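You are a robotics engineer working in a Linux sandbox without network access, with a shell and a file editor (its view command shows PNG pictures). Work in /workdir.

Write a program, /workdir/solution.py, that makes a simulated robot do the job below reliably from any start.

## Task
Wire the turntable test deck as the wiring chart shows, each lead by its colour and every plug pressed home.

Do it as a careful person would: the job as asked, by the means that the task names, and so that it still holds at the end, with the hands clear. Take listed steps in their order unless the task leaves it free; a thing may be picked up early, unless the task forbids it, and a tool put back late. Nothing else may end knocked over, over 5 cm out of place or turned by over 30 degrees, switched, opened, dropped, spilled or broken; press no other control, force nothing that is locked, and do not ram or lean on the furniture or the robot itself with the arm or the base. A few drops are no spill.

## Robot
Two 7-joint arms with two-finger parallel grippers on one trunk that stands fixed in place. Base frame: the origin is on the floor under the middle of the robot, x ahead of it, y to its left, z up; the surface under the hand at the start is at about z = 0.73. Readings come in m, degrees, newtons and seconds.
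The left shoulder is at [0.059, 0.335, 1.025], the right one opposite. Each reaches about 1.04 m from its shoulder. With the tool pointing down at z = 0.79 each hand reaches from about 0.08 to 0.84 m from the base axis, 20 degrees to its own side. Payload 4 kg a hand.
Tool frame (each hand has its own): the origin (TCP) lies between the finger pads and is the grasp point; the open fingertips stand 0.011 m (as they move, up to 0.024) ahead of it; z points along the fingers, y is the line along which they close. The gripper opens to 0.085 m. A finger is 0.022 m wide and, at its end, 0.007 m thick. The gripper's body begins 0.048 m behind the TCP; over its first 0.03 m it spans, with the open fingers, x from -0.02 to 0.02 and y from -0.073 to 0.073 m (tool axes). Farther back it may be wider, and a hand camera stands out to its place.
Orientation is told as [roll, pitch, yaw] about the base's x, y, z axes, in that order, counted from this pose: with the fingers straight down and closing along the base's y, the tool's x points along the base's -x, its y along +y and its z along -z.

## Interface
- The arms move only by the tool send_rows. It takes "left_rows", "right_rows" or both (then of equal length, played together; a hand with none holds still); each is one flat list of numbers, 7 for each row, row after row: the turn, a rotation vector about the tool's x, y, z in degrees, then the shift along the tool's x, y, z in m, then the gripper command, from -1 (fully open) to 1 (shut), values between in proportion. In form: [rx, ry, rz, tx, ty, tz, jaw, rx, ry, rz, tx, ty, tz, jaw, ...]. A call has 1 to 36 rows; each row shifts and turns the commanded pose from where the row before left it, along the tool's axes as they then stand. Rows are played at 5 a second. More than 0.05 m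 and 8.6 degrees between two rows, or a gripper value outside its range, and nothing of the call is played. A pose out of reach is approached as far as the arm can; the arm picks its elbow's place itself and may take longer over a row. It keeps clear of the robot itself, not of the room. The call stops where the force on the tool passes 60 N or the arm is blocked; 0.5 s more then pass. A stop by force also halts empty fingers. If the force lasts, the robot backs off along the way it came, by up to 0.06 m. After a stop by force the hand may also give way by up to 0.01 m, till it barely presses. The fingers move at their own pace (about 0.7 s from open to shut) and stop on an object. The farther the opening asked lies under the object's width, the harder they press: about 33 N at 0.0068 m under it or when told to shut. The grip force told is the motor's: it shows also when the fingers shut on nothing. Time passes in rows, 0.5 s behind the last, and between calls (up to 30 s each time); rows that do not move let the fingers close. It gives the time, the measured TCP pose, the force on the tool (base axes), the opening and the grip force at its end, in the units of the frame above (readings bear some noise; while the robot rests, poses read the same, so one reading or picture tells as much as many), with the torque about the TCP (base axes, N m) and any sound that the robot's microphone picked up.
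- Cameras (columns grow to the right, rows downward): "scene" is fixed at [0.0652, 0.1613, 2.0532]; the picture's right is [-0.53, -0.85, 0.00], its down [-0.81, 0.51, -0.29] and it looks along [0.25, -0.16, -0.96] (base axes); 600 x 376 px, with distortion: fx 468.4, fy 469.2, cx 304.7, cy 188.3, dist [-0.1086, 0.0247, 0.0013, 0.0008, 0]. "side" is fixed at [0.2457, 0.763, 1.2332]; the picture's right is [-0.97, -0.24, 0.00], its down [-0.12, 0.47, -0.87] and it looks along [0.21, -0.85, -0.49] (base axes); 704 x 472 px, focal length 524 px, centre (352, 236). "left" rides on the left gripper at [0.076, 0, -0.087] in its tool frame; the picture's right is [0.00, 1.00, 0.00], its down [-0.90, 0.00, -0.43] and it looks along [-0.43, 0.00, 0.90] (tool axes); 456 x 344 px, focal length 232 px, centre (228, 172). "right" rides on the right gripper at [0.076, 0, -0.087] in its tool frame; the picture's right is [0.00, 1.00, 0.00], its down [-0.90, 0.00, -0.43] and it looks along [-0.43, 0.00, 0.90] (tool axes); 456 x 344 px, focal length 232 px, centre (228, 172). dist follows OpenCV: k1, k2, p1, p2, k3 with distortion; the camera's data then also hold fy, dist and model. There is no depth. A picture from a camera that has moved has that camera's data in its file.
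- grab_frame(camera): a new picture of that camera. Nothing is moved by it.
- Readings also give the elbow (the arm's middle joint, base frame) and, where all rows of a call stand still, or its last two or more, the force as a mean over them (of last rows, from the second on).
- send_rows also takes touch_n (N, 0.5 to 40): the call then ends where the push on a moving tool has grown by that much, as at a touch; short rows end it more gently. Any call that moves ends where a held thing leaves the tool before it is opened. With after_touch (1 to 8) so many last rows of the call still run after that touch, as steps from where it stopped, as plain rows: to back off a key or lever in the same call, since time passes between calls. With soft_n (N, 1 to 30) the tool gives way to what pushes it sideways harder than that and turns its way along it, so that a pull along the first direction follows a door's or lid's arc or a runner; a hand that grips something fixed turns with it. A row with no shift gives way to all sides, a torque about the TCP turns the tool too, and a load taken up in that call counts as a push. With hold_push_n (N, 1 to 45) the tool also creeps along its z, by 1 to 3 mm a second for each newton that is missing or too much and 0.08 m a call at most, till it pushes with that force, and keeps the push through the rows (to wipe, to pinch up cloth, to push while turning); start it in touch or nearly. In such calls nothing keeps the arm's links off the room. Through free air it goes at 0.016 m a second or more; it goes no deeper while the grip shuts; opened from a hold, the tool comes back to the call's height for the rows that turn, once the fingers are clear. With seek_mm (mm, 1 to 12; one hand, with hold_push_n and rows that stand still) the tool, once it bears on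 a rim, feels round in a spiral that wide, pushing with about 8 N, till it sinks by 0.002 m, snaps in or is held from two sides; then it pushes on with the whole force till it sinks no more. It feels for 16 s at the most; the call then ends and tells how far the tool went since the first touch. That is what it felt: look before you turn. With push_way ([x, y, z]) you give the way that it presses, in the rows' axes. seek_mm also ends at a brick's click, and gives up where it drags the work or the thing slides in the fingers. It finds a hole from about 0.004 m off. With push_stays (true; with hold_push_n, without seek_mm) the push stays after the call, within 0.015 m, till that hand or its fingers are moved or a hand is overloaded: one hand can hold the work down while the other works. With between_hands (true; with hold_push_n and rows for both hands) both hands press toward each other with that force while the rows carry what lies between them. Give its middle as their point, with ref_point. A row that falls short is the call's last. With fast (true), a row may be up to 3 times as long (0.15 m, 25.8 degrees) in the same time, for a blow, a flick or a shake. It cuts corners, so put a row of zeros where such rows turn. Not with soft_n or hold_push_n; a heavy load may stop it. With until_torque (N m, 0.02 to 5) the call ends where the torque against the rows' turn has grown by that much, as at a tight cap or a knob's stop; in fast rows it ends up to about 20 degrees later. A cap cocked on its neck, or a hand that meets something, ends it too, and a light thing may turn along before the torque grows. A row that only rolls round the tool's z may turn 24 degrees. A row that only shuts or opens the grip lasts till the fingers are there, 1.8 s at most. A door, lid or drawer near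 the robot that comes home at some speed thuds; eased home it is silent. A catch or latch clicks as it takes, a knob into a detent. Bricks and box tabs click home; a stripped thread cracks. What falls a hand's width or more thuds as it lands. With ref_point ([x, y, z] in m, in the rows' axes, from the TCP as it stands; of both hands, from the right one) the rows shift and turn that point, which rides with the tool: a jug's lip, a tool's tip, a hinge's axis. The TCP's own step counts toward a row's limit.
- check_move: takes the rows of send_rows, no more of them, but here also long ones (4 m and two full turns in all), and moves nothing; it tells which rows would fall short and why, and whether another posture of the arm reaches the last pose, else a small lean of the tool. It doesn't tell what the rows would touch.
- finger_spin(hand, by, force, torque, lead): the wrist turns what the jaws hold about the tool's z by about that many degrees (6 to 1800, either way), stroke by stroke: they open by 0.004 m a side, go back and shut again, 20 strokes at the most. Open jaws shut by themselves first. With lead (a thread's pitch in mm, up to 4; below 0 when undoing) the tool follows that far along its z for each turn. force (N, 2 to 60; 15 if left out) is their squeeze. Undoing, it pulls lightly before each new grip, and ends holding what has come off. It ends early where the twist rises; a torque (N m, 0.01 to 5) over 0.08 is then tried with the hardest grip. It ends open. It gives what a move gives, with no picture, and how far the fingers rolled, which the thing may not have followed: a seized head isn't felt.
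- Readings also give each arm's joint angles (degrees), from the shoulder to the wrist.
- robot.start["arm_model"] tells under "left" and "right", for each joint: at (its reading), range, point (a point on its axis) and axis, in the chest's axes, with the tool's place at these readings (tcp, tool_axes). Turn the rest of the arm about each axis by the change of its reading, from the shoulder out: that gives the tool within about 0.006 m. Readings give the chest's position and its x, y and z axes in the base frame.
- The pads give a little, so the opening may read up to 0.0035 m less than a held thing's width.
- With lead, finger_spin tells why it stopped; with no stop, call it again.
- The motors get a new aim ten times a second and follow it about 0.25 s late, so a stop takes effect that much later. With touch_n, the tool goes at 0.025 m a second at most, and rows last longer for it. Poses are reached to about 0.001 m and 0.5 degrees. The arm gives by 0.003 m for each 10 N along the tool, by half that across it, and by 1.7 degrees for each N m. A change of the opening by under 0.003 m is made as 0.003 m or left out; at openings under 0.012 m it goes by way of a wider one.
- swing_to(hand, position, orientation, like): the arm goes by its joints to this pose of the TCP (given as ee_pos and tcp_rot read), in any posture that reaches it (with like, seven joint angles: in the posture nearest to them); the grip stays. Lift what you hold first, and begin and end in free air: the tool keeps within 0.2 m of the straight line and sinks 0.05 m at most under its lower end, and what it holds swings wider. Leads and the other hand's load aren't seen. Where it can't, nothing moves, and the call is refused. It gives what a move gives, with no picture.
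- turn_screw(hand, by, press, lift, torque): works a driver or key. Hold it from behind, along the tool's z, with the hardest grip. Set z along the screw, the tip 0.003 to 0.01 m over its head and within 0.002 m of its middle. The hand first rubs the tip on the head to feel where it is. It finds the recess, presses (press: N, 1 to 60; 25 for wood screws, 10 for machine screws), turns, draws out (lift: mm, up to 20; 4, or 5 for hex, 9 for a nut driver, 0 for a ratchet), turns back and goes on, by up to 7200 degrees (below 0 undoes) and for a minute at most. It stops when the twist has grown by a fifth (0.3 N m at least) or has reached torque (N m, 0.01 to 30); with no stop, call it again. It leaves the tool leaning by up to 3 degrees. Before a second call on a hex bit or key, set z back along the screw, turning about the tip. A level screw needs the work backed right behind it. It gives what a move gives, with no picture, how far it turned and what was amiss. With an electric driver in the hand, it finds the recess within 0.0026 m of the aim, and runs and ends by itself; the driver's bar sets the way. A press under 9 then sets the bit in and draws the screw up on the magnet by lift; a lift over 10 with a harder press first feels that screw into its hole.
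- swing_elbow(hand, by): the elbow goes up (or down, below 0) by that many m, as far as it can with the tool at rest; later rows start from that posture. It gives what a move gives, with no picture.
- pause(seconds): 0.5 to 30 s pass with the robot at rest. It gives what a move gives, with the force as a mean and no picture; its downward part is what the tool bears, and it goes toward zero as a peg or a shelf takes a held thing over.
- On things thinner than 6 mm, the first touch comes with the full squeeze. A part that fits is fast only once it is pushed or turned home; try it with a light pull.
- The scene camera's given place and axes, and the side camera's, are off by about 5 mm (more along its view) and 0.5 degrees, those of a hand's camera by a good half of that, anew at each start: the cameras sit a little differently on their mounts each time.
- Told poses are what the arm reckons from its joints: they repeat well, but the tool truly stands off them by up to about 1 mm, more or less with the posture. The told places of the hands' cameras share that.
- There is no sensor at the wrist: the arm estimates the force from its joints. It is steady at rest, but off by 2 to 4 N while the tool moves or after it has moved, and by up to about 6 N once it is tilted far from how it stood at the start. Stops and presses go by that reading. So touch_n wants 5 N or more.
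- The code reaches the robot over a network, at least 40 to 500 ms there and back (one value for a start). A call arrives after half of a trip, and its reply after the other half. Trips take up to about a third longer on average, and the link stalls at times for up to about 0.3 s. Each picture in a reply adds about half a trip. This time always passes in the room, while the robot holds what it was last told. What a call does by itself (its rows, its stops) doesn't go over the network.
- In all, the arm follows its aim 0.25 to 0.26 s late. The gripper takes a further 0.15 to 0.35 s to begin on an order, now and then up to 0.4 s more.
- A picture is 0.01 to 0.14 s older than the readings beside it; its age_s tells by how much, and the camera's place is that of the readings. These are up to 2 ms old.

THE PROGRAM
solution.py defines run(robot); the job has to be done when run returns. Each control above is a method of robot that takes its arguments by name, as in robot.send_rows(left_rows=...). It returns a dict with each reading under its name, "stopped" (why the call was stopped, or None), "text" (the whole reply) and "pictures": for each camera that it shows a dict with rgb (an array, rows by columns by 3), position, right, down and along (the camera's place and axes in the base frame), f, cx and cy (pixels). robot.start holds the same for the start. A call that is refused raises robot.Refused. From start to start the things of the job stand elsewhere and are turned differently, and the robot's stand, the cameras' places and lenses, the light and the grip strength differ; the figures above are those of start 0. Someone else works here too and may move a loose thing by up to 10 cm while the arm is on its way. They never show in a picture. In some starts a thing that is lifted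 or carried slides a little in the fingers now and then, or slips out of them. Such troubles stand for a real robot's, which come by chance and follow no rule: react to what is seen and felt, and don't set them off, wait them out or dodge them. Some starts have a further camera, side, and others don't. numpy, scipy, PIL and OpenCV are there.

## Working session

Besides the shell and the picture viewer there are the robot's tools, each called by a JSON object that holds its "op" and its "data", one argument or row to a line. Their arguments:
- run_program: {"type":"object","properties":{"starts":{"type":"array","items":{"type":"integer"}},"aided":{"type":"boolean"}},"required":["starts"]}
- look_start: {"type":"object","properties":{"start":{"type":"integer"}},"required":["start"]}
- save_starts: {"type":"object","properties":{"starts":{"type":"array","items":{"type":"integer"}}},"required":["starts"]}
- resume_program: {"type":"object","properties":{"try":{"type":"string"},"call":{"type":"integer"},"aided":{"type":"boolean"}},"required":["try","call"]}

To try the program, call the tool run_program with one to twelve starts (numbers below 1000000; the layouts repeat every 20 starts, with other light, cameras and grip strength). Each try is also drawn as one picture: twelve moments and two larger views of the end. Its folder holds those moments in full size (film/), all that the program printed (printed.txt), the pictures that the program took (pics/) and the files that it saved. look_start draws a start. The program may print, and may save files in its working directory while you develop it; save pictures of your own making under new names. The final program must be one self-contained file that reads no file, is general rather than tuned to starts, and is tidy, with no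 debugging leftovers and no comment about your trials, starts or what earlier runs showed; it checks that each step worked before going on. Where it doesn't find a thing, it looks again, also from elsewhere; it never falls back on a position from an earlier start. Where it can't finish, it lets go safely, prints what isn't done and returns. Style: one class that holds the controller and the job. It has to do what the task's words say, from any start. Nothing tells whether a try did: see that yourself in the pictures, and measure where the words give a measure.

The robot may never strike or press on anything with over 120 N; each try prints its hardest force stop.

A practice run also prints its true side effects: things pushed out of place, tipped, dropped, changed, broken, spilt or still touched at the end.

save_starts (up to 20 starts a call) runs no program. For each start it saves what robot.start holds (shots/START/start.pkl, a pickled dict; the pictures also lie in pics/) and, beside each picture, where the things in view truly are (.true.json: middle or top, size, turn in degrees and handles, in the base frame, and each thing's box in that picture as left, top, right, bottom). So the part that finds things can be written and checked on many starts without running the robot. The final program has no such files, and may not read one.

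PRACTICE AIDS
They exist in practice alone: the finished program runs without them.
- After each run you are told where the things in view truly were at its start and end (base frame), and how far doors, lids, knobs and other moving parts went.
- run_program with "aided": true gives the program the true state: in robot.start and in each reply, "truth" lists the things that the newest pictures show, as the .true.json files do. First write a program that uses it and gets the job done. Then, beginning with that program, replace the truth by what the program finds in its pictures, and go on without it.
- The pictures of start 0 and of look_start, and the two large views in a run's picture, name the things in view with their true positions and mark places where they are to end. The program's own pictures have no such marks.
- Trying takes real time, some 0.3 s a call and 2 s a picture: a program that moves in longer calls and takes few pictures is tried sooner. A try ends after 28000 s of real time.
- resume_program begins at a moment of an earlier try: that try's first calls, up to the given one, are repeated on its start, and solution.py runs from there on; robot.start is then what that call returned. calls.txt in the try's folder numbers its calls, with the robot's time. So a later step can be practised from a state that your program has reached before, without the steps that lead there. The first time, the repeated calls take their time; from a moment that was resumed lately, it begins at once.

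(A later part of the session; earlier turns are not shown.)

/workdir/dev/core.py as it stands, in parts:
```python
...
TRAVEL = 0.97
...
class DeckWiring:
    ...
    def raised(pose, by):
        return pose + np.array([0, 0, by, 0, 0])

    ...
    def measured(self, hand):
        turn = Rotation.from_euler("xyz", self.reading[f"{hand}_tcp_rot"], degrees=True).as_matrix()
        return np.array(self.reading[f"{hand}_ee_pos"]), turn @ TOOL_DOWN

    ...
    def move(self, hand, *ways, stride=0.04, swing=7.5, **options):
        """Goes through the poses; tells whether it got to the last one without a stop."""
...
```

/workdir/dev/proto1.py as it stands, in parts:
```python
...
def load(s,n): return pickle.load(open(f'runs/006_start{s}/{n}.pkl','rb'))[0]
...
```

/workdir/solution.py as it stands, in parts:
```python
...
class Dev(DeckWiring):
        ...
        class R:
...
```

```bash
cd /workdir && cat > tmp/tl.py <<'E'
import pickle,sys,glob,numpy as np
d=sys.argv[1]; col=sys.argv[2]
for f in sorted(glob.glob(d+'/v*.pkl')):
    v,V,st,T=pickle.load(open(f,'rb'))
    ps=[t for t in (T or []) if t['name']==col+' plug']
    print(f[-15:],[(np.round(t['centre'],4).tolist(),t['tilt'],t['yaw']) for t in ps if t['centre'][2]>0.76])
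print([t for t in T if 'plug' in t['name']][0])
E
python tmp/tl.py runs/010_start2 red | awk 'NR%3==0'; python tmp/tl.py runs/010_start2 black | awk 'NR%3==0'; python tmp/tl.py runs/010_start3 black | awk 'NR%3==0'; tail -5 runs/010_start2/calls.txt; cat runs/010_start2/printed.txt
```

```text
/v003_close.pkl []
v006_survey.pkl [([0.494, 0.086, 0.767], 0, -90.0)]
2/v009_over.pkl [([0.477, 0.005, 0.78], 0, -106.0), ([0.494, 0.086, 0.767], 0, -90.0)]
/v012_hover.pkl [([0.477, 0.005, 0.769], 1, -107.0), ([0.494, 0.086, 0.767], 0, -90.0)]
/v015_close.pkl [([0.477, 0.005, 0.769], 1, -107.0), ([0.494, 0.086, 0.767], 0, -90.0)]
v018_survey.pkl [([0.477, 0.005, 0.769], 1, -107.0), ([0.494, 0.086, 0.767], 0, -90.0)]
/v021_hover.pkl [([0.477, 0.005, 0.769], 1, -107.0), ([0.494, 0.086, 0.767], 0, -90.0)]
/v024_close.pkl [([0.477, 0.005, 0.769], 1, -107.0), ([0.494, 0.086, 0.767], 0, -90.0)]
v027_survey.pkl [([0.477, 0.005, 0.769], 1, -107.0), ([0.494, 0.086, 0.767], 0, -90.0)]
/v030_hover.pkl [([0.477, 0.005, 0.769], 1, -107.0), ([0.494, 0.086, 0.767], 0, -90.0)]
/v033_close.pkl [([0.477, 0.005, 0.769], 1, -107.0), ([0.494, 0.086, 0.767], 0, -90.0)]
{'name': 'black plug', 'centre': [0.404, 0.155, 0.767], 'size': [0.012, 0.012, 0.036], 'yaw': -136.0, 'tilt': 0, 'foot_top_z': [0.749, 0.785]}
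/v003_close.pkl []
v006_survey.pkl []
2/v009_over.pkl []
/v012_hover.pkl []
/v015_close.pkl [([0.404, 0.155, 0.767], 0, -136.0)]
v018_survey.pkl [([0.404, 0.155, 0.767], 0, -136.0), ([0.495, 0.159, 0.768], 4, 137.0)]
/v021_hover.pkl [([0.404, 0.155, 0.767], 0, -136.0), ([0.495, 0.159, 0.768], 4, 137.0)]
/v024_close.pkl [([0.404, 0.155, 0.767], 0, -136.0), ([0.495, 0.159, 0.768], 4, 137.0)]
v027_survey.pkl [([0.404, 0.155, 0.767], 0, -136.0), ([0.495, 0.159, 0.768], 4, 137.0)]
/v030_hover.pkl [([0.404, 0.155, 0.767], 0, -136.0), ([0.495, 0.159, 0.768], 4, 137.0)]
/v033_close.pkl [([0.404, 0.155, 0.767], 0, -136.0), ([0.494, 0.159, 0.768], 3, 137.0)]
{'name': 'black plug', 'centre': [0.404, 0.155, 0.767], 'size': [0.012, 0.012, 0.036], 'yaw': -136.0, 'tilt': 0, 'foot_top_z': [0.749, 0.785]}
/v003_close.pkl []
v006_survey.pkl []
3/v009_over.pkl []
/v012_close.pkl []
v015_survey.pkl [([0.404, 0.106, 0.767], 3, -150.0)]
3/v018_over.pkl [([0.494, 0.104, 0.782], 1, 0.0), ([0.404, 0.105, 0.767], 2, -150.0)]
/v021_close.pkl [([0.494, 0.107, 0.769], 2, 2.0), ([0.404, 0.105, 0.767], 2, -150.0)]
v024_survey.pkl [([0.494, 0.107, 0.769], 2, 2.0), ([0.404, 0.105, 0.767], 2, -150.0)]
v027_survey.pkl [([0.494, 0.107, 0.769], 2, 2.0), ([0.404, 0.105, 0.767], 2, -150.0)]
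3/v030_over.pkl [([0.494, 0.107, 0.769], 2, 2.0), ([0.404, 0.105, 0.767], 2, -150.0)]
/v033_close.pkl [([0.494, 0.107, 0.769], 2, 2.0), ([0.404, 0.105, 0.767], 2, -150.0)]
v036_survey.pkl [([0.494, 0.107, 0.769], 2, 2.0), ([0.404, 0.105, 0.767], 2, -150.0)]
3/v039_over.pkl [([0.494, 0.107, 0.769], 2, 2.0), ([0.404, 0.105, 0.767], 2, -150.0)]
447 864.9 s send_rows
448 865.1 s check_move
449 869.8 s send_rows
450 875.1 s swing_to
451 876.2 s send_rows
seated ['OUT', 'COM', 'L', 'IN', 'NO', 'A', 'N', 'B']
```

View /workdir/runs/010_start2/film.png

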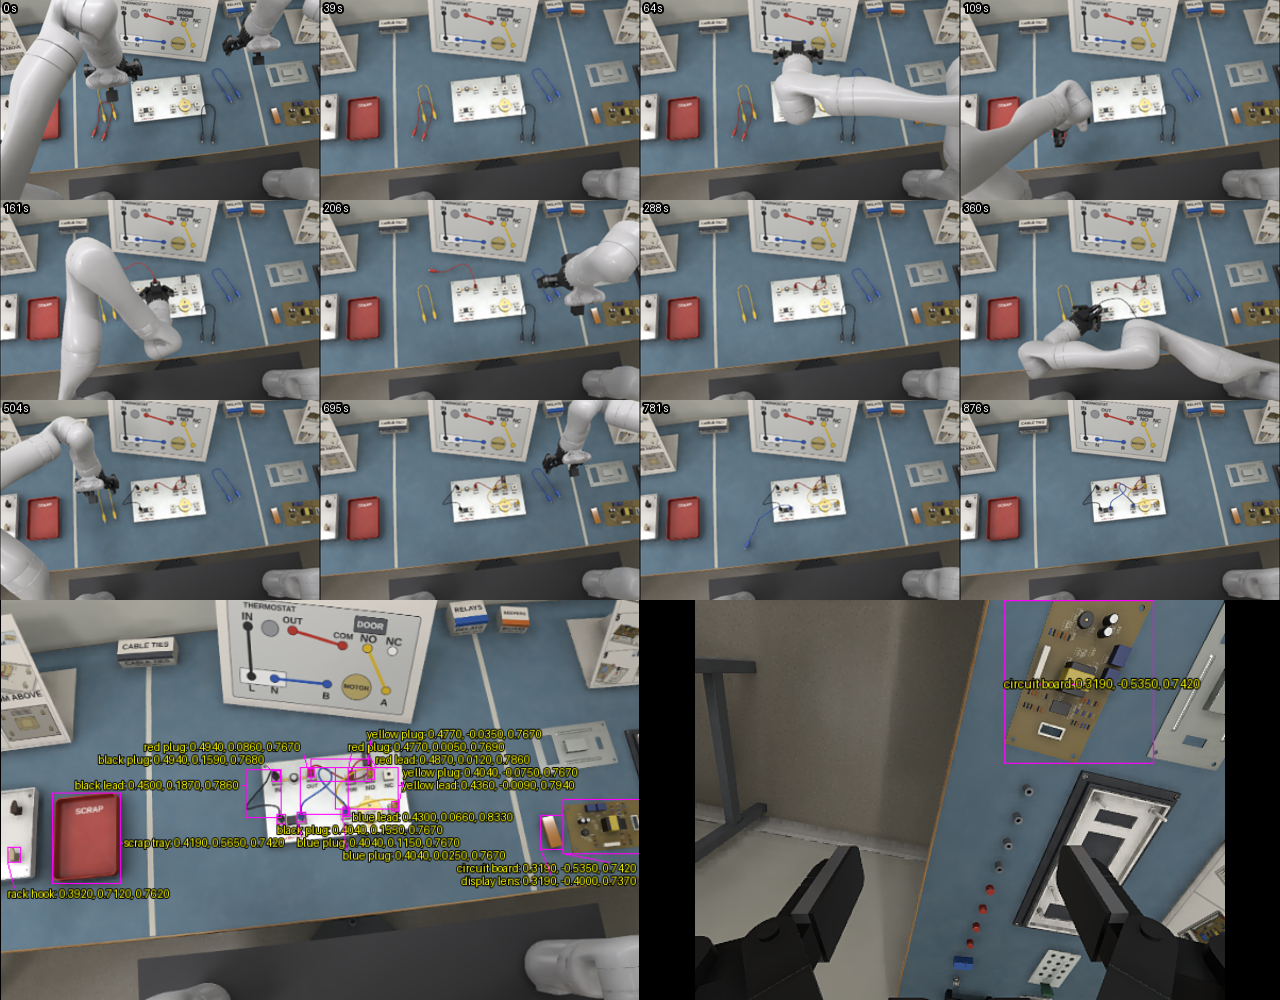

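```bash
cd /workdir && awk '$2>250 && $2<268' runs/010_start2/calls.txt; echo; awk '$2>447 && $2<465' runs/010_start2/calls.txt; echo;  awk '$2>432 && $2<458' runs/010_start3/calls.txt; grep -a "press" runs/010_start2/log.txt | head -4
```

```text
142 252.5 s send_rows
143 255.6 s send_rows
144 256.9 s send_rows
145 257.1 s grab_frame
146 261.3 s send_rows
147 262.8 s send_rows
148 264.8 s send_rows
149 266.4 s send_rows
150 266.6 s check_move

242 450.1 s send_rows
243 451.3 s send_rows
244 451.4 s grab_frame
245 459.1 s send_rows
246 460.8 s send_rows
247 463.1 s send_rows
248 464.5 s send_rows
249 464.6 s check_move

245 433.5 s send_rows
246 434.7 s send_rows
247 434.8 s grab_frame
248 452.4 s send_rows
249 454.0 s send_rows
250 456.2 s send_rows
251 457.7 s send_rows
252 457.8 s check_move
[167 130] press OUT snap [-0.2 -0.9  0.8] -10.3 [ 2.9 -1.4  4. ] it sank and bears again, or is held from
[261 194] press COM snap [-0.7 -0.3  1.1] -4.5 [0.3 1.8 4.3]  it sank and bears again, or is held fro
[367 280] press L snap [0.2 0.3 1. ] -5.8 [ 2.4  1.1 -0.4]  it sank and bears again, or is held fro
[459 360] press IN snap [1.2 0.2 2.4] -3.7 [-0.2  0.4  0.7] it sank and bears again, or is held from
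```

```bash
cd /workdir && cat > tmp/probe.py <<'E'
import numpy as np
def run(robot):
    def show(tag,r):
        t=robot.grab_frame(camera='right').get('truth',[])
        ps=[(t['centre'],t['tilt'],t['yaw']) for t in t if t['name']=='red plug' and t['centre'][1]<0.04]
        print(tag,r['right_ee_pos'],r['right_tcp_rot'],r['right_wrist_force'],r['right_finger_gap'],r.get('heard'),ps)
    show('start',robot.start)
    s=np.radians(52.2);way=[float(np.sin(s)),0.0,float(np.cos(s))]
    r=robot.send_rows(right_rows=[0,0,0,0,0,0,1]*3,push_way=way,hold_push_n=32,seek_mm=5); print(r['stopped']); show('seek',r)
    r=robot.send_rows(right_rows=[0,0,0,0,0,0,1]*3); show('rest',r)
    r=robot.send_rows(right_rows=[0,0,0,0,0,0,1]*10,push_way=way,hold_push_n=35); print(r['stopped']); show('push',r)
    r=robot.send_rows(right_rows=[0,0,0,0,0,0,1]*3); show('rest',r)
    r=robot.send_rows(right_rows=[0,0,0,0,0,0,.48]*3); show('open',r)
E
cp tmp/probe.py solution.py
```

```text
(no output)
```

{"op": "resume_program", "data": {
  "try": "010_start2",
  "call": 145,
  "aided": true
}}

```text
start 2: the program ran to its end; ended at 270 s after 11 calls; force stops 0; side effects: deck lead red is still touched; picture: runs/011_start2/film.png
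truly, at the start (base frame, m): black lead middle [0.349, -0.116, 0.738]; black plug middle [0.264, -0.078, 0.736], turned -101.0 degrees; black plug middle [0.256, -0.121, 0.736], turned -101.0 degrees; red lead middle [0.409, 0.308, 0.734]; red plug middle [0.334, 0.357, 0.736], turned -116.0 degrees; red plug middle [0.314, 0.317, 0.736], turned -116.0 degrees; yellow lead middle [0.482, 0.304, 0.733]; yellow plug middle [0.389, 0.309, 0.736], turned -80.0 degrees; yellow plug middle [0.397, 0.266, 0.736], turned -80.0 degrees; blue lead middle [0.505, -0.204, 0.733]; blue plug middle [0.412, -0.22, 0.736], turned -67.0 degrees; blue plug middle [0.43, -0.26, 0.736], turned -67.0 degrees; display lens middle [0.319, -0.4, 0.737], turned -85.0 degrees; wiring chart middle [0.737, 0.036, 0.863], turned -104.0 degrees; backing plate middle [0.504, -0.505, 0.736], turned -88.0 degrees; relay carton middle [0.844, -0.32, 0.755], turned -87.0 degrees
truly, at the end (base frame, m): black lead middle [0.349, -0.116, 0.738]; black plug middle [0.264, -0.078, 0.736], turned -101.0 degrees; black plug middle [0.256, -0.121, 0.736], turned -101.0 degrees; red lead middle [0.484, 0.012, 0.79]; red plug middle [0.477, 0.005, 0.77], turned -107.0 degrees; red plug middle [0.494, 0.086, 0.767], turned -90.0 degrees; yellow lead middle [0.482, 0.304, 0.733]; yellow plug middle [0.389, 0.309, 0.736], turned -80.0 degrees; yellow plug middle [0.397, 0.266, 0.736], turned -80.0 degrees; blue lead middle [0.505, -0.204, 0.733]; blue plug middle [0.412, -0.22, 0.736], turned -67.0 degrees; blue plug middle [0.43, -0.26, 0.736], turned -67.0 degrees; wiring chart middle [0.737, 0.036, 0.863], turned -104.0 degrees; rack hook middle [0.392, 0.712, 0.762], turned -90.0 degrees; scrap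 tray middle [0.419, 0.565, 0.742], turned -90.0 degrees; charred hook middle [0.492, 0.712, 0.762], turned -90.0 degrees
start [0.4573, 0.011, 0.7975] [0.1, -52.4, -15.2] [1.2, 1.5, 0.3] 0.012 None [([0.477, 0.005, 0.78], 0, -106.0)]
stopped in row 3 (right hand): it sank and bears again, or is held from two sides; the commanded pose is now the measured one
seek [0.4555, 0.0123, 0.7835] [-1.6, -57.5, -15.0] [3.8, 0.5, 2.1] 0.012 snap [([0.476, 0.006, 0.768], 5, -107.0)]
rest [0.4555, 0.0123, 0.7835] [-1.6, -57.6, -15.1] [3.7, 0.2, 2.1] 0.012 None [([0.476, 0.006, 0.768], 5, -107.0)]
None
push [0.4554, 0.0128, 0.7825] [-1.1, -59.2, -15.9] [-7.7, -3.0, 33.4] 0.012 None [([0.476, 0.006, 0.767], 5, -107.0)]
rest [0.4554, 0.0127, 0.7824] [-1.0, -59.2, -15.9] [-7.7, -3.1, 33.1] 0.012 None [([0.476, 0.006, 0.767], 5, -107.0)]
open [0.4558, 0.0124, 0.7822] [-0.9, -59.0, -16.0] [0.8, 1.4, 0.8] 0.0221 None [([0.477, 0.005, 0.77], 1, -107.0)]
```

```bash
cd /workdir && cat > tmp/probe.py <<'E'
import numpy as np
def run(robot):
    f=open('log.txt','w')
    def show(tag,r):
        t=robot.grab_frame(camera='right').get('truth',[])
        ps=[(t['centre'],t['tilt']) for t in t if t['name']=='red plug' and t['centre'][1]<0.04]
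        print(tag,r['right_ee_pos'],r['right_tcp_rot'],r['right_wrist_force'],r['right_torque'],r.get('heard'),ps,r.get('stopped'),file=f,flush=True)
    show('start',robot.start)
    s=np.radians(52.2);way=np.array([np.sin(s),0.0,np.cos(s)])
    give=np.array([0.15*way[0],0,0.3*way[2]])/1000
    def step(d): return robot.send_rows(right_rows=[0,0,0,*[float(v) for v in d],1]+[0,0,0,0,0,0,1]*2)
    for i in range(5): show('down2',step(way*0.002))
    n=0
    for i in range(12):
        r=step(give*5); show('push5',r); n+=1
        if r.get('heard'): break
    for i in range(n+7):
        r=step(-give*5); show('pull5',r)
E
cp tmp/probe.py solution.py
```

```text
(no output)
```

{"op": "resume_program", "data": {
  "try": "010_start2",
  "call": 145,
  "aided": true
}}

```text
start 2: the program ran to its end; ended at 297 s after 57 calls; force stops 0; side effects: red wire a is still touched; picture: runs/012_start2/film.png
truly, at the start (base frame, m): black lead middle [0.349, -0.116, 0.738]; black plug middle [0.264, -0.078, 0.736], turned -101.0 degrees; black plug middle [0.256, -0.121, 0.736], turned -101.0 degrees; red lead middle [0.409, 0.308, 0.734]; red plug middle [0.334, 0.357, 0.736], turned -116.0 degrees; red plug middle [0.314, 0.317, 0.736], turned -116.0 degrees; yellow lead middle [0.482, 0.304, 0.733]; yellow plug middle [0.389, 0.309, 0.736], turned -80.0 degrees; yellow plug middle [0.397, 0.266, 0.736], turned -80.0 degrees; blue lead middle [0.505, -0.204, 0.733]; blue plug middle [0.412, -0.22, 0.736], turned -67.0 degrees; blue plug middle [0.43, -0.26, 0.736], turned -67.0 degrees; display lens middle [0.319, -0.4, 0.737], turned -85.0 degrees; wiring chart middle [0.737, 0.036, 0.863], turned -104.0 degrees; backing plate middle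 [0.504, -0.505, 0.736], turned -88.0 degrees; relay carton middle [0.844, -0.32, 0.755], turned -87.0 degrees
truly, at the end (base frame, m): black lead middle [0.349, -0.116, 0.738]; black plug middle [0.264, -0.078, 0.736], turned -101.0 degrees; black plug middle [0.256, -0.121, 0.736], turned -101.0 degrees; red lead middle [0.482, 0.011, 0.795]; red plug middle [0.474, 0.006, 0.777], turned -106.0 degrees; red plug middle [0.494, 0.086, 0.767], turned -90.0 degrees; yellow lead middle [0.482, 0.304, 0.733]; yellow plug middle [0.389, 0.309, 0.736], turned -80.0 degrees; yellow plug middle [0.397, 0.266, 0.736], turned -80.0 degrees; blue lead middle [0.505, -0.204, 0.733]; blue plug middle [0.412, -0.22, 0.736], turned -67.0 degrees; blue plug middle [0.43, -0.26, 0.736], turned -67.0 degrees; wiring chart middle [0.737, 0.036, 0.863], turned -104.0 degrees; rack hook middle [0.392, 0.712, 0.762], turned -90.0 degrees; scrap tray middle [0.419, 0.565, 0.742], turned -90.0 degrees; charred hook middle [0.492, 0.712, 0.762], turned -90.0 degrees
```

```bash
cd /workdir && cat $(ls -d runs/* | tail -1)/log.txt
```

```text
start [0.4573, 0.0109, 0.7975] [0.1, -52.4, -15.2] [1.2, 1.5, 0.3] [-0.22, 0.55, -0.11] None [([0.477, 0.005, 0.78], 0)] None
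down2 [0.4572, 0.0109, 0.7958] [0.1, -52.4, -15.3] [0.7, 1.0, 2.2] [-0.12, 0.71, -0.02] None [([0.477, 0.005, 0.778], 0)] None
down2 [0.4572, 0.0109, 0.7937] [0.1, -52.4, -15.3] [0.6, 1.4, 2.0] [-0.11, 0.67, -0.02] None [([0.477, 0.005, 0.776], 0)] None
down2 [0.4573, 0.0111, 0.7923] [0.2, -52.5, -15.3] [0.8, 1.5, 4.2] [-0.21, 0.64, -0.08] None [([0.477, 0.005, 0.775], 0)] None
down2 [0.4573, 0.0111, 0.7912] [0.1, -52.5, -15.3] [0.5, 1.4, 4.5] [-0.24, 0.61, -0.16] None [([0.477, 0.005, 0.773], 0)] None
down2 [0.4573, 0.0112, 0.7899] [0.1, -52.6, -15.3] [0.4, 1.6, 6.9] [-0.32, 0.61, -0.26] None [([0.477, 0.005, 0.772], 1)] None
push5 [0.4573, 0.0112, 0.7894] [0.1, -52.7, -15.3] [0.0, 1.5, 8.1] [-0.31, 0.6, -0.25] None [([0.477, 0.005, 0.772], 1)] None
push5 [0.4578, 0.0109, 0.7887] [0.1, -52.6, -15.3] [-1.6, 1.4, 10.0] [-0.33, 0.6, -0.3] None [([0.477, 0.005, 0.771], 1)] None
push5 [0.4577, 0.0109, 0.7885] [0.1, -52.7, -15.3] [-2.0, 1.2, 10.9] [-0.33, 0.59, -0.29] None [([0.477, 0.005, 0.771], 1)] None
push5 [0.4572, 0.0109, 0.7873] [0.2, -52.6, -15.3] [-3.1, 2.0, 11.5] [-0.26, 0.66, -0.31] None [([0.477, 0.005, 0.77], 0)] None
push5 [0.4571, 0.0109, 0.7869] [0.2, -52.6, -15.3] [-3.5, 2.1, 13.2] [-0.27, 0.67, -0.35] None [([0.477, 0.005, 0.769], 0)] None
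push5 [0.4571, 0.0109, 0.7868] [0.2, -52.7, -15.3] [-3.7, 2.0, 13.6] [-0.27, 0.66, -0.34] None [([0.477, 0.005, 0.769], 1)] None
push5 [0.4574, 0.0111, 0.7865] [0.2, -52.7, -15.3] [-4.1, 1.5, 15.5] [-0.24, 0.68, -0.3] None [([0.477, 0.005, 0.769], 1)] None
push5 [0.4574, 0.0112, 0.786] [0.2, -52.7, -15.3] [-6.3, 0.8, 17.6] [-0.27, 0.68, -0.27] snap [([0.477, 0.005, 0.768], 1)] None
pull5 [0.4575, 0.0112, 0.786] [0.1, -52.6, -15.3] [-5.9, 1.2, 16.5] [-0.27, 0.7, -0.28] None [([0.477, 0.005, 0.768], 0)] None
pull5 [0.4575, 0.0111, 0.7861] [0.2, -52.6, -15.3] [-3.2, 1.9, 12.4] [-0.22, 0.68, -0.25] None [([0.477, 0.005, 0.768], 0)] None
pull5 [0.4576, 0.0111, 0.7861] [0.2, -52.5, -15.2] [-2.7, 2.2, 10.6] [-0.2, 0.71, -0.23] None [([0.477, 0.005, 0.768], 0)] None
pull5 [0.4576, 0.0112, 0.7861] [0.0, -52.5, -15.2] [-1.1, 1.5, 8.4] [-0.21, 0.7, -0.23] None [([0.477, 0.005, 0.768], 0)] None
pull5 [0.4576, 0.0111, 0.7861] [0.0, -52.4, -15.2] [-0.6, 1.8, 6.7] [-0.19, 0.72, -0.23] None [([0.477, 0.005, 0.768], 0)] None
pull5 [0.4577, 0.0111, 0.7862] [0.0, -52.3, -15.2] [-0.8, 2.1, 4.3] [-0.18, 0.76, -0.21] None [([0.477, 0.005, 0.768], 0)] None
pull5 [0.4577, 0.0111, 0.7867] [0.1, -52.2, -15.3] [0.8, 2.0, 0.0] [-0.16, 0.74, -0.25] None [([0.477, 0.005, 0.769], 0)] None
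pull5 [0.4576, 0.0109, 0.7871] [0.1, -52.2, -15.3] [0.8, 2.0, -0.9] [-0.15, 0.75, -0.24] None [([0.477, 0.005, 0.769], 0)] None
pull5 [0.4577, 0.0108, 0.7878] [0.1, -52.1, -15.2] [0.8, 2.1, -3.7] [-0.13, 0.78, -0.24] None [([0.477, 0.005, 0.77], 0)] None
pull5 [0.4577, 0.0108, 0.7882] [0.2, -52.2, -15.3] [2.8, 2.2, -5.7] [-0.12, 0.74, -0.23] None [([0.477, 0.005, 0.77], 0)] None
pull5 [0.457, 0.0111, 0.7923] [0.2, -52.5, -15.4] [1.4, 1.0, 0.1] [-0.22, 0.13, -0.25] pop [([0.476, 0.006, 0.774], 0)] None
pull5 [0.4567, 0.0111, 0.792] [0.2, -52.5, -15.3] [3.4, 1.2, -1.1] [-0.21, 0.09, -0.23] None [([0.476, 0.006, 0.774], 0)] None
pull5 [0.4559, 0.011, 0.7928] [0.1, -52.4, -15.2] [2.5, 1.5, -1.7] [-0.26, 0.15, -0.3] None [([0.476, 0.006, 0.775], 0)] None
pull5 [0.4559, 0.0113, 0.7938] [0.2, -52.3, -15.3] [1.4, 1.7, -1.3] [-0.26, 0.29, -0.31] None [([0.475, 0.006, 0.776], 0)] None
pull5 [0.455, 0.0111, 0.795] [0.1, -52.4, -15.3] [2.4, 2.1, 0.2] [-0.25, 0.52, -0.37] None [([0.474, 0.006, 0.777], 0)] None
```

```bash
cd /workdir && cat > tmp/fin.py <<'E'
import pickle,sys,glob,numpy as np
for d in sys.argv[1:]:
    seen={}
    for f in sorted(glob.glob(d+'/v*_survey.pkl')):
        v,V,st,T=pickle.load(open(f,'rb'))
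        for t in T or []:
            if 'plug' in t['name'] and t['centre'][2]>0.76:
                seen.setdefault((t['name'][:3],round(t['centre'][0]*50),round(t['centre'][1]*40)),[]).append((round(t['centre'][2]*1000)-767,t['tilt']))
    print(d,[(k[0],v[0],v[-1]) if v[0]!=v[-1] else (k[0],v[0]) for k,v in seen.items()])
E
python tmp/fin.py runs/010_start* runs/009* runs/008*
```

```text
runs/010_start0 [('red', (0, 2), (0, 1)), ('red', (0, 1)), ('bla', (0, 3), (0, 2)), ('bla', (0, 0)), ('yel', (0, 1)), ('yel', (0, 1)), ('blu', (0, 1))]
runs/010_start1 [('red', (0, 1), (0, 0)), ('red', (0, 2)), ('bla', (0, 1)), ('bla', (0, 0)), ('yel', (0, 1)), ('yel', (0, 1)), ('blu', (0, 2))]
runs/010_start2 [('red', (0, 0)), ('red', (2, 1)), ('bla', (0, 0)), ('bla', (1, 4), (1, 3)), ('yel', (0, 0), (0, 1)), ('yel', (0, 0)), ('blu', (0, 1))]
runs/010_start3 [('red', (0, 3)), ('red', (0, 4)), ('bla', (0, 3), (0, 2)), ('bla', (2, 2)), ('yel', (0, 2)), ('yel', (0, 3)), ('blu', (0, 1))]
runs/010_start4 [('red', (0, 0)), ('red', (0, 0)), ('bla', (5, 4), (0, 1)), ('bla', (0, 3), (0, 2)), ('yel', (0, 0)), ('yel', (0, 3), (0, 2)), ('blu', (0, 0))]
runs/010_start5 [('red', (0, 1), (0, 0)), ('red', (0, 0), (0, 1)), ('bla', (0, 0), (0, 1)), ('bla', (0, 3)), ('yel', (0, 2)), ('yel', (0, 0)), ('blu', (0, 1))]
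runs/009_start0 [('yel', (0, 2), (0, 1)), ('yel', (0, 1)), ('blu', (0, 1))]
runs/009_start1 [('bla', (1, 3)), ('yel', (0, 1)), ('red', (0, 0)), ('red', (0, 3)), ('blu', (0, 3))]
runs/008_start0 []
```

```bash
cd /workdir && cat > tmp/probe.py <<'E'
import numpy as np
from scipy.spatial.transform import Rotation as R
def run(robot):
    f=open('log.txt','w')
    S={}
    def show(tag,r,cam=True):
        ps=''
        if cam:
            t=robot.grab_frame(camera='right').get('truth',[])
            ps=[(t['centre'][2],t['tilt']) for t in t if t['name']=='red plug' and t['centre'][1]<0.04]
        print(tag,r['right_ee_pos'],r['right_tcp_rot'][1],r['right_wrist_force'],r.get('heard'),ps,(r.get('stopped') or '')[:50],file=f,flush=True)
    def pose(r): return np.array(r['right_ee_pos']),R.from_euler('xyz',r['right_tcp_rot'],degrees=True).as_matrix()@np.diag([-1,1,-1])
    p0,A0=pose(robot.start); S['aim']=(p0,A0)
    s=np.radians(52.2);way=np.array([np.sin(s),0.0,np.cos(s)])
    give=A0@np.array([0.15*way[0],0,0.3*way[2]])/1000
    def goto(p,jaw=1,n=1,**k):
        a,A=S['aim']
        row=[*R.from_matrix(A.T@A0).as_rotvec(degrees=True),*(A.T@(p-a))]
        r=robot.send_rows(right_rows=[float(v/n) for v in row+[jaw*n]]*n+[0,0,0,0,0,0,jaw]*3,**k)
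        S['aim']=pose(r) if r['stopped'] else (p,A0)
        return r
    dz=lambda mm:p0+[0,0,-mm/1000]
    def check():
        show(' unload',goto(dz(12)),False)
        show(' open',goto(dz(12),0.5))
        show(' shut',goto(dz(12)),False)
        show(' out',goto(dz(2),n=5))
    show('in',goto(dz(6)))
    show('fast 30',goto(dz(13)+give*30)); check()
    show('fast 45',goto(dz(13)+give*45)); check()
    show('slow 45',goto(dz(13)+give*45,n=20)); check()
    show('mid 45',goto(dz(13)+give*45,n=4)); check()
    for n in (45,25):
        r=robot.send_rows(right_rows=[0,0,0,0,0,0,1]*10,push_way=[float(v) for v in way],hold_push_n=n); S['aim']=pose(r); show('hold %d'%n,r); check()
E
cp tmp/probe.py solution.py
```

```text
(no output)
```

{"op": "resume_program", "data": {
  "try": "010_start2",
  "call": 145,
  "aided": true
}}

```text
start 2: the program ran to its end; ended at 324 s after 50 calls; force stops 0; side effects: red wire a is still touched; deck lead red is still touched; picture: runs/013_start2/film.png
truly, at the start (base frame, m): black lead middle [0.349, -0.116, 0.738]; black plug middle [0.264, -0.078, 0.736], turned -101.0 degrees; black plug middle [0.256, -0.121, 0.736], turned -101.0 degrees; red lead middle [0.409, 0.308, 0.734]; red plug middle [0.334, 0.357, 0.736], turned -116.0 degrees; red plug middle [0.314, 0.317, 0.736], turned -116.0 degrees; yellow lead middle [0.482, 0.304, 0.733]; yellow plug middle [0.389, 0.309, 0.736], turned -80.0 degrees; yellow plug middle [0.397, 0.266, 0.736], turned -80.0 degrees; blue lead middle [0.505, -0.204, 0.733]; blue plug middle [0.412, -0.22, 0.736], turned -67.0 degrees; blue plug middle [0.43, -0.26, 0.736], turned -67.0 degrees; display lens middle [0.319, -0.4, 0.737], turned -85.0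 degrees; wiring chart middle [0.737, 0.036, 0.863], turned -104.0 degrees; backing plate middle [0.504, -0.505, 0.736], turned -88.0 degrees; relay carton middle [0.844, -0.32, 0.755], turned -87.0 degrees
truly, at the end (base frame, m): black lead middle [0.349, -0.116, 0.738]; black plug middle [0.264, -0.078, 0.736], turned -101.0 degrees; black plug middle [0.256, -0.121, 0.736], turned -101.0 degrees; red lead middle [0.484, 0.012, 0.79]; red plug middle [0.478, 0.005, 0.77], turned -106.0 degrees; red plug middle [0.494, 0.086, 0.767], turned -91.0 degrees; yellow lead middle [0.482, 0.304, 0.733]; yellow plug middle [0.389, 0.309, 0.736], turned -80.0 degrees; yellow plug middle [0.397, 0.266, 0.736], turned -80.0 degrees; blue lead middle [0.505, -0.204, 0.733]; blue plug middle [0.412, -0.22, 0.736], turned -67.0 degrees; blue plug middle [0.43, -0.26, 0.736], turned -67.0 degrees; wiring chart middle [0.737, 0.036, 0.863], turned -104.0 degrees; rack hook middle [0.392, 0.712, 0.762], turned -90.0 degrees; scrap tray middle [0.419, 0.565, 0.742], turned -90.0 degrees; charred hook middle [0.492, 0.712, 0.762], turned -90.0 degrees
```

```bash
cd /workdir && cat $(ls -d runs/* | tail -1)/log.txt
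```

```text
in [0.4573, 0.0109, 0.792] -52.5 [2.4, 2.8, 3.2] None [(0.774, 0)] 
fast 30 [0.4572, 0.0111, 0.786] -52.8 [-4.5, 1.5, 17.1] None [(0.768, 1)] 
 unload [0.4574, 0.0111, 0.7862] -52.5 [1.7, 2.4, 5.2] None  
 open [0.4574, 0.0111, 0.7862] -52.5 [0.8, 2.7, 1.5] None [(0.769, 2)] 
 shut [0.4575, 0.0111, 0.785] -52.5 [1.0, 3.1, 1.5] None  
 out [0.4576, 0.0105, 0.7958] -52.5 [1.6, 2.3, -0.7] None [(0.779, 2)] 
fast 45 [0.4578, 0.011, 0.7833] -53.0 [-9.6, -0.5, 18.1] snap [(0.767, 3)] 
 unload [0.4579, 0.0108, 0.7846] -52.4 [-0.6, 2.0, -1.8] None  
 open [0.458, 0.0109, 0.7857] -52.4 [0.1, 0.5, 0.2] None [(0.768, 3)] 
 shut [0.4579, 0.011, 0.7857] -52.4 [0.1, 0.6, 0.2] None  
 out [0.4581, 0.0109, 0.7958] -52.4 [-0.5, 1.7, -1.4] pop [(0.779, 3)] 
slow 45 [0.4578, 0.0111, 0.7849] -52.9 [-6.8, -0.1, 19.1] snap [(0.768, 3)] 
 unload [0.4578, 0.0109, 0.7858] -52.5 [3.7, 2.2, 0.4] None  
 open [0.4571, 0.0109, 0.7868] -52.5 [2.3, 1.0, -1.0] None [(0.769, 3)] 
 shut [0.457, 0.0109, 0.7867] -52.5 [2.2, 0.8, -1.1] None  
 out [0.4572, 0.011, 0.7962] -52.5 [1.6, 2.8, -0.6] pop [(0.778, 3)] 
mid 45 [0.4568, 0.011, 0.7862] -53.2 [-8.2, -0.6, 21.8] None [(0.768, 3)] 
 unload [0.4571, 0.0109, 0.7864] -52.6 [1.5, 1.3, 1.4] None  
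 open [0.4571, 0.0109, 0.7865] -52.6 [0.8, 1.2, 0.6] None [(0.768, 3)] 
 shut [0.4571, 0.011, 0.7865] -52.6 [1.0, 1.6, 0.7] None  
 out [0.4573, 0.0112, 0.7966] -52.6 [1.7, 0.9, -1.3] None [(0.779, 3)] 
hold 45 [0.4573, 0.0111, 0.7831] -55.2 [-10.3, -7.2, 44.4] snap [(0.767, 5)] 
 unload [0.4581, 0.0108, 0.7839] -52.4 [-8.5, -5.6, 39.2] None  
 open [0.461, 0.0129, 0.7817] -51.5 [-1.8, -0.3, 36.4] None [(0.769, 3)] 
 shut [0.4588, 0.0108, 0.7821] -51.5 [-3.8, -2.1, 38.5] None  
 out [0.4592, 0.0108, 0.7823] -50.7 [-0.9, 0.4, 20.5] None [(0.769, 4)] 
hold 25 [0.4591, 0.0109, 0.7823] -50.9 [-2.4, -0.6, 25.9] None [(0.769, 3)] 
 unload [0.4585, 0.0109, 0.7831] -52.3 [2.5, 0.4, 18.5] None  
 open [0.4583, 0.0107, 0.7836] -52.4 [1.3, 0.7, -0.3] None [(0.77, 2)] 
 shut [0.458, 0.011, 0.7838] -52.3 [0.9, 1.5, 0.2] None  
 out [0.4583, 0.0109, 0.7833] -51.6 [5.2, 3.5, 1.1] None [(0.77, 3)] 
```

```bash
cd /workdir && awk '$2>160 && $2<169' runs/010_start2/calls.txt; awk '$2>358 && $2<368' runs/010_start2/calls.txt; cat > tmp/probe.py <<'E'
import numpy as np
def run(robot):
    f=open('log.txt','w'); H='left'
    def show(tag,r):
        t=robot.grab_frame(camera=H).get('truth',[])
        ps=[(t['centre'],t['tilt']) for t in t if t['name']=='red plug' and t['centre'][2]>0.76]
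        print(tag,r[H+'_ee_pos'],r[H+'_tcp_rot'][1],r[H+'_wrist_force'],r.get('heard'),ps,r.get('stopped'),file=f,flush=True)
    show('start',robot.start)
    s=np.radians(51.9);way=np.array([np.sin(s),0.0,np.cos(s)])
    def step(d,jaw=1): return robot.send_rows(**{H+'_rows':[0,0,0,*[float(v) for v in d],jaw]+[0,0,0,0,0,0,jaw]*2})
    show('shift',step(np.array([-way[2],0,way[0]])*0.0025))
    for i in range(2): show('down4',step(way*0.004))
    n=0
    for i in range(16):
        r=step(way*0.0015); show('push',r); n+=1
        if r.get('heard'): break
    for i in range(3): show('more',step(way*0.002))
    for i in range(14):
        r=step(-way*0.0015); show('pull',r)
        if r.get('heard'): break
E
cp tmp/probe.py solution.py
```

```text
88 160.5 s send_rows
89 161.8 s send_rows
90 161.9 s grab_frame
91 167.3 s send_rows
192 359.9 s send_rows
193 361.2 s send_rows
194 361.3 s grab_frame
195 366.8 s send_rows
```

```bash
cd /workdir && sed -i 's/way\[0\]\])\*0.0025/way[0]])*-0.0025/' tmp/probe.py && cp tmp/probe.py solution.py
```

```text
(no output)
```

{"op": "resume_program", "data": {
  "try": "010_start2",
  "call": 90,
  "aided": true
}}

```text
start 2: the program ran to its end; ended at 195 s after 47 calls; force stops 0; side effects: red wire b is still touched; picture: runs/014_start2/film.png
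truly, at the start (base frame, m): black lead middle [0.349, -0.116, 0.738]; black plug middle [0.264, -0.078, 0.736], turned -101.0 degrees; black plug middle [0.256, -0.121, 0.736], turned -101.0 degrees; red lead middle [0.409, 0.308, 0.734]; red plug middle [0.334, 0.357, 0.736], turned -116.0 degrees; red plug middle [0.314, 0.317, 0.736], turned -116.0 degrees; yellow lead middle [0.482, 0.304, 0.733]; yellow plug middle [0.389, 0.309, 0.736], turned -80.0 degrees; yellow plug middle [0.397, 0.266, 0.736], turned -80.0 degrees; blue lead middle [0.505, -0.204, 0.733]; blue plug middle [0.412, -0.22, 0.736], turned -67.0 degrees; blue plug middle [0.43, -0.26, 0.736], turned -67.0 degrees; display lens middle [0.319, -0.4, 0.737], turned -85.0 degrees; wiring chart middle [0.737, 0.036, 0.863], turned -104.0 degrees; backing plate middle [0.504, -0.505, 0.736], turned -88.0 degrees; relay carton middle [0.844, -0.32, 0.755], turned -87.0 degrees
truly, at the end (base frame, m): black lead middle [0.349, -0.116, 0.738]; black plug middle [0.264, -0.078, 0.736], turned -101.0 degrees; black plug middle [0.256, -0.121, 0.736], turned -101.0 degrees; red lead middle [0.569, 0.139, 0.777]; red plug middle [0.6, 0.267, 0.737], turned 162.0 degrees; red plug middle [0.494, 0.086, 0.776], turned -90.0 degrees; yellow lead middle [0.482, 0.304, 0.733]; yellow plug middle [0.389, 0.309, 0.736], turned -80.0 degrees; yellow plug middle [0.397, 0.266, 0.736], turned -80.0 degrees; blue lead middle [0.505, -0.204, 0.733]; blue plug middle [0.412, -0.22, 0.736], turned -67.0 degrees; blue plug middle [0.43, -0.26, 0.736], turned -67.0 degrees; wiring chart middle [0.737, 0.036, 0.863], turned -104.0 degrees; circuit board middle [0.319, -0.535, 0.742], turned -92.0 degrees; display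 lens middle [0.319, -0.4, 0.737], turned -85.0 degrees; backing plate middle [0.504, -0.505, 0.736], turned -88.0 degrees
```

```bash
cd /workdir && cat $(ls -d runs/* | tail -1)/log.txt
```

```text
start [0.4729, 0.0866, 0.7981] -51.8 [0.5, -0.7, 1.7] None [([0.496, 0.087, 0.779], 1)] None
shift [0.4708, 0.0866, 0.7981] -51.8 [1.9, -0.5, 2.8] None [([0.493, 0.086, 0.779], 1)] None
down4 [0.4706, 0.0867, 0.7949] -51.8 [1.4, -1.1, 3.8] None [([0.493, 0.086, 0.776], 1)] None
down4 [0.4715, 0.0865, 0.7922] -52.1 [1.6, -0.7, 7.2] None [([0.494, 0.086, 0.773], 1)] None
push [0.4714, 0.0864, 0.7912] -52.1 [0.2, -0.4, 9.3] None [([0.494, 0.086, 0.772], 1)] None
push [0.4713, 0.0863, 0.7902] -52.2 [-0.5, 0.8, 10.7] None [([0.494, 0.086, 0.771], 1)] None
push [0.4712, 0.0863, 0.7898] -52.3 [-0.5, 1.2, 11.3] None [([0.494, 0.086, 0.771], 1)] None
push [0.4715, 0.0865, 0.7883] -52.3 [-1.4, -0.1, 10.8] None [([0.494, 0.086, 0.77], 1)] None
push [0.4714, 0.0865, 0.7868] -52.3 [-0.9, -0.4, 10.5] snap [([0.494, 0.086, 0.768], 1)] None
more [0.4714, 0.0864, 0.7856] -52.5 [-1.6, 0.0, 13.5] None [([0.494, 0.086, 0.767], 1)] None
more [0.4713, 0.0863, 0.7855] -52.6 [-2.1, 0.6, 15.7] None [([0.494, 0.086, 0.767], 0)] None
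more [0.4711, 0.0863, 0.7854] -52.9 [-3.2, 1.2, 19.1] None [([0.494, 0.086, 0.767], 0)] None
pull [0.4712, 0.0863, 0.7854] -52.9 [-2.2, 0.9, 17.6] None [([0.494, 0.086, 0.767], 0)] None
pull [0.4712, 0.0862, 0.7854] -52.8 [-1.8, 0.6, 15.7] None [([0.494, 0.086, 0.767], 0)] None
pull [0.4713, 0.0862, 0.7856] -52.5 [-0.9, 0.0, 12.0] None [([0.494, 0.086, 0.767], 1)] None
pull [0.4714, 0.0863, 0.7856] -52.4 [-0.4, -0.8, 10.0] None [([0.494, 0.086, 0.767], 1)] None
pull [0.4716, 0.0863, 0.7858] -52.1 [0.7, -1.3, 6.1] None [([0.494, 0.086, 0.767], 1)] None
pull [0.4716, 0.0863, 0.7859] -51.9 [1.4, -1.7, 3.6] None [([0.494, 0.086, 0.767], 1)] None
pull [0.4717, 0.0864, 0.7859] -51.8 [4.3, -2.6, -0.7] None [([0.494, 0.086, 0.767], 1)] None
pull [0.4718, 0.0864, 0.786] -51.6 [5.0, -2.6, -2.5] None [([0.494, 0.086, 0.767], 1)] None
pull [0.4718, 0.0865, 0.7865] -51.6 [5.6, -3.0, -3.3] None [([0.494, 0.086, 0.768], 1)] None
pull [0.4716, 0.0864, 0.7879] -51.6 [5.1, -2.0, -4.2] None [([0.494, 0.086, 0.769], 1)] None
pull [0.4716, 0.0865, 0.7907] -51.7 [6.0, -2.0, -2.1] None [([0.494, 0.086, 0.772], 1)] None
pull [0.4716, 0.0864, 0.7951] -51.8 [1.4, 0.5, 1.7] pop [([0.494, 0.086, 0.776], 1)] None
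```

```bash
cd /workdir && cat > tmp/ov.py <<'E'
import pickle,sys,cv2,numpy as np
ims=[]
for f in sys.argv[2:]:
    v=pickle.load(open(f,'rb'))[0]
    im=v['rgb'][130:344,100:356]
    ims.append(cv2.resize(im,None,fx=2,fy=2,interpolation=cv2.INTER_CUBIC))
n=3
while len(ims)%n: ims.append(ims[0]*0)
cv2.imwrite(sys.argv[1],np.vstack([np.hstack(ims[i:i+n]) for i in range(0,len(ims),n)])[...,::-1])
E
ls runs/010_start3/*over*; python tmp/ov.py tmp/o.png runs/010_start2/v009_over.pkl runs/010_start2/v017_over.pkl runs/010_start3/v018_over.pkl runs/010_start2/v005_over.pkl runs/010_start2/v013_over.pkl runs/010_start2/v026_over.pkl; ls runs/013_start2/pics | tail -3; ls runs/013_start2/film
```

```text
runs/010_start3/v004_hover.pkl
runs/010_start3/v005_over.pkl
runs/010_start3/v008_hover.pkl
runs/010_start3/v009_over.pkl
runs/010_start3/v013_hover.pkl
runs/010_start3/v014_over.pkl
runs/010_start3/v017_hover.pkl
runs/010_start3/v018_over.pkl
runs/010_start3/v022_hover.pkl
runs/010_start3/v023_over.pkl
runs/010_start3/v026_hover.pkl
runs/010_start3/v029_hover.pkl
runs/010_start3/v030_over.pkl
runs/010_start3/v034_hover.pkl
runs/010_start3/v035_over.pkl
runs/010_start3/v038_hover.pkl
runs/010_start3/v039_over.pkl
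226_right.png
230_right.json
230_right.png
00_257s.png
01_257s.png
02_271s.png
03_271s.png
04_286s.png
05_286s.png
06_304s.png
07_304s.png
08_321s.png
09_321s.png
10_324s.png
11_324s.png
```

View /workdir/tmp/o.png

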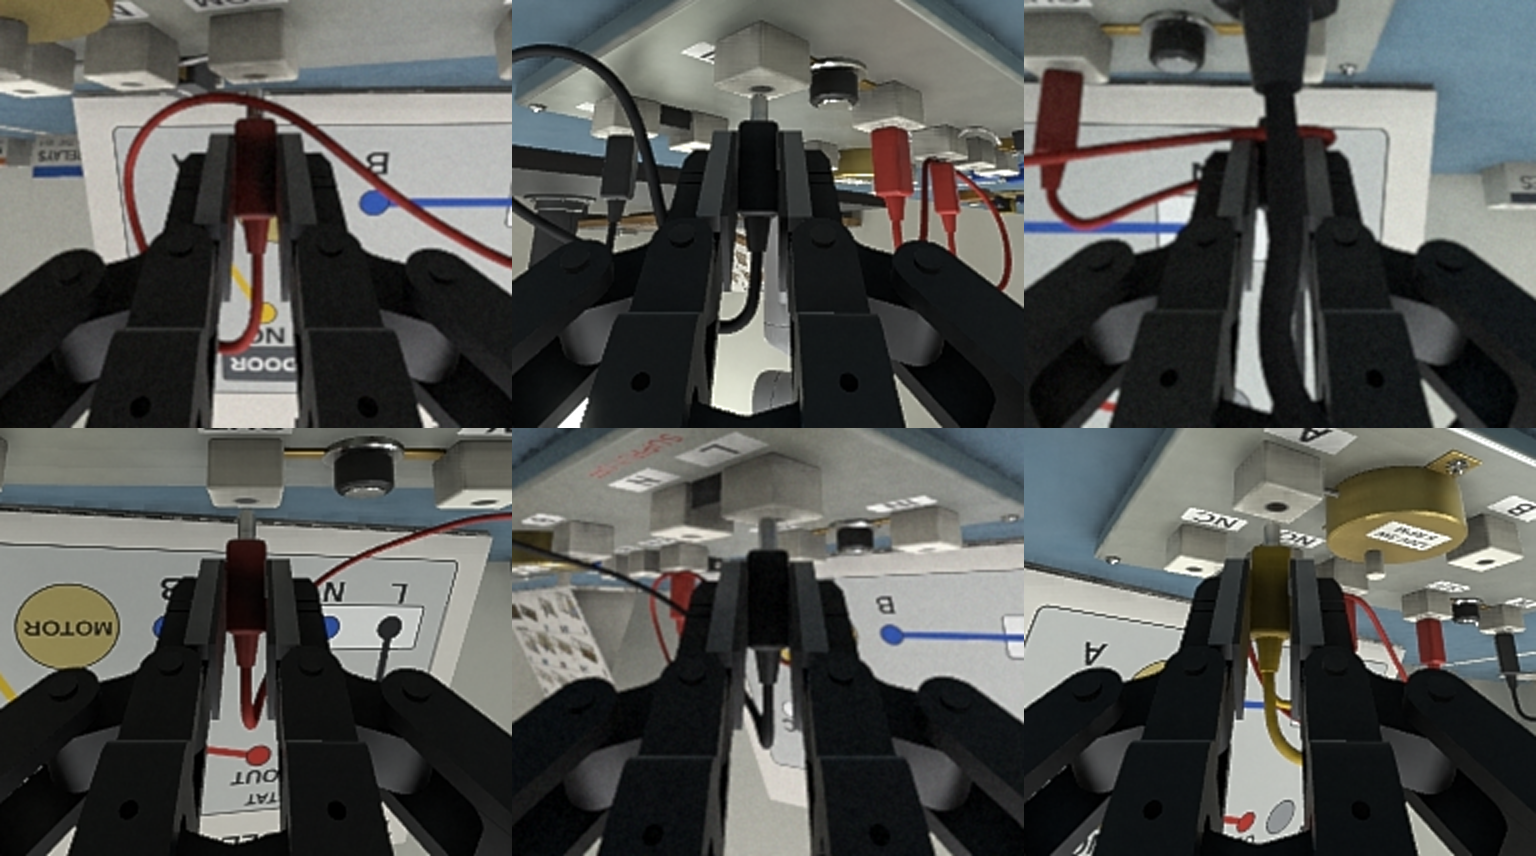

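```bash
cd /workdir && awk '$2>638 && $2<675' runs/010_start1/calls.txt | tr '\n' ';'; echo; grep -a -E "^\[(64|65|66|67)[0-9] " runs/010_start1/log.txt | cut -c1-200;  grep -a -E "^\[(106|107|108)[0-9] " runs/010_start4/log.txt | cut -c1-200; awk '$2>1058 && $2<1092' runs/010_start4/calls.txt | tr '\n' ';'; ls runs/010_start1; grep -c swing runs/010_start*/log.txt
```

```text
333 639.9 s send_rows;334 640.0 s grab_frame;335 641.4 s send_rows;336 643.3 s send_rows;337 645.0 s send_rows;338 646.6 s send_rows;339 648.3 s send_rows;340 649.8 s send_rows;341 652.1 s send_rows;342 653.6 s send_rows;343 653.8 s check_move;344 658.6 s send_rows;345 658.8 s check_move;346 662.5 s send_rows;347 662.6 s grab_frame;348 662.9 s check_move;349 664.8 s send_rows;350 665.0 s grab_frame;351 665.2 s check_move;352 669.2 s send_rows;353 669.4 s check_move;354 672.9 s send_rows;355 673.1 s check_move;
[640 516] hover [-0.1 -0.1  0.1 -0.   0.2] 0.93 err [-0.7  0.1 -1. ] yaw 1 tilt 90
[648 522] TROUBLE yellow the fingers are 16.3 mm apart, so they hold no plug squarely
[673 536] short [ 0.41869506 -0.36023085  1.07       10.          0.        ] [ -0.8   0.7 -25.8] 0.006886793297748078 [-40.0, 21.8, -50.8, 89.2, 14.9, 86.5, 167.7] clock: 672.9 left_ee_pos: [0.2045, 
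[673 536] TROUBLE yellow the right hand fell short
[677 537] swing right 0.077
[1060 856] press B snap [-0.9  1.4  1.4] -4.5 [ 0.6 -0.6  4. ]  it sank and bears again, or is held fro
490 1059.8 s send_rows;491 1061.7 s send_rows;492 1064.2 s send_rows;493 1067.7 s send_rows;494 1068.0 s check_move;495 1073.8 s send_rows;496 1074.2 s check_move;497 1078.0 s send_rows;498 1078.3 s grab_frame;499 1078.9 s check_move;500 1080.9 s send_rows;501 1081.3 s grab_frame;502 1081.8 s check_move;503 1085.6 s send_rows;504 1086.1 s check_move;505 1090.0 s send_rows;506 1090.4 s check_move;calls.txt
film
film.png
log.txt
pics
printed.txt
solution.py
v001_survey.pkl
v002_close.pkl
v003_close.pkl
v004_hover.pkl
v005_over.pkl
v006_survey.pkl
v007_close.pkl
v008_hover.pkl
v009_over.pkl
v010_survey.pkl
v011_close.pkl
v012_close.pkl
v013_hover.pkl
v014_over.pkl
v015_survey.pkl
v016_close.pkl
v017_hover.pkl
v018_over.pkl
v019_survey.pkl
v020_close.pkl
v021_close.pkl
v022_hover.pkl
v023_over.pkl
v024_survey.pkl
v025_close.pkl
v026_hover.pkl
v027_survey.pkl
v028_close.pkl
v029_hover.pkl
v030_survey.pkl
v031_close.pkl
v032_hover.pkl
v033_over.pkl
v034_survey.pkl
v035_close.pkl
v036_close.pkl
v037_hover.pkl
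v038_over.pkl
v039_survey.pkl
v040_close.pkl
v041_hover.pkl
v042_over.pkl
runs/010_start0/log.txt:18
runs/010_start1/log.txt:22
runs/010_start2/log.txt:28
runs/010_start3/log.txt:30
runs/010_start4/log.txt:20
runs/010_start5/log.txt:27
```

```bash
cd /workdir && cat dev/core.py > solution.py && cat >> solution.py <<'E'
def run(robot):
    d=DeckWiring(robot); h='right'
    print(robot.start['text'][-500:]); print(d.pose[h], list(robot.start.keys()))
    d.move(h,d.raised(d.pose[h],TRAVEL-d.pose[h][2]))
    print(d.reading['text'][-600:],d.reading['stopped'],d.measured(h)[0],d.pose[h])
E
```

```text
(no output)
```

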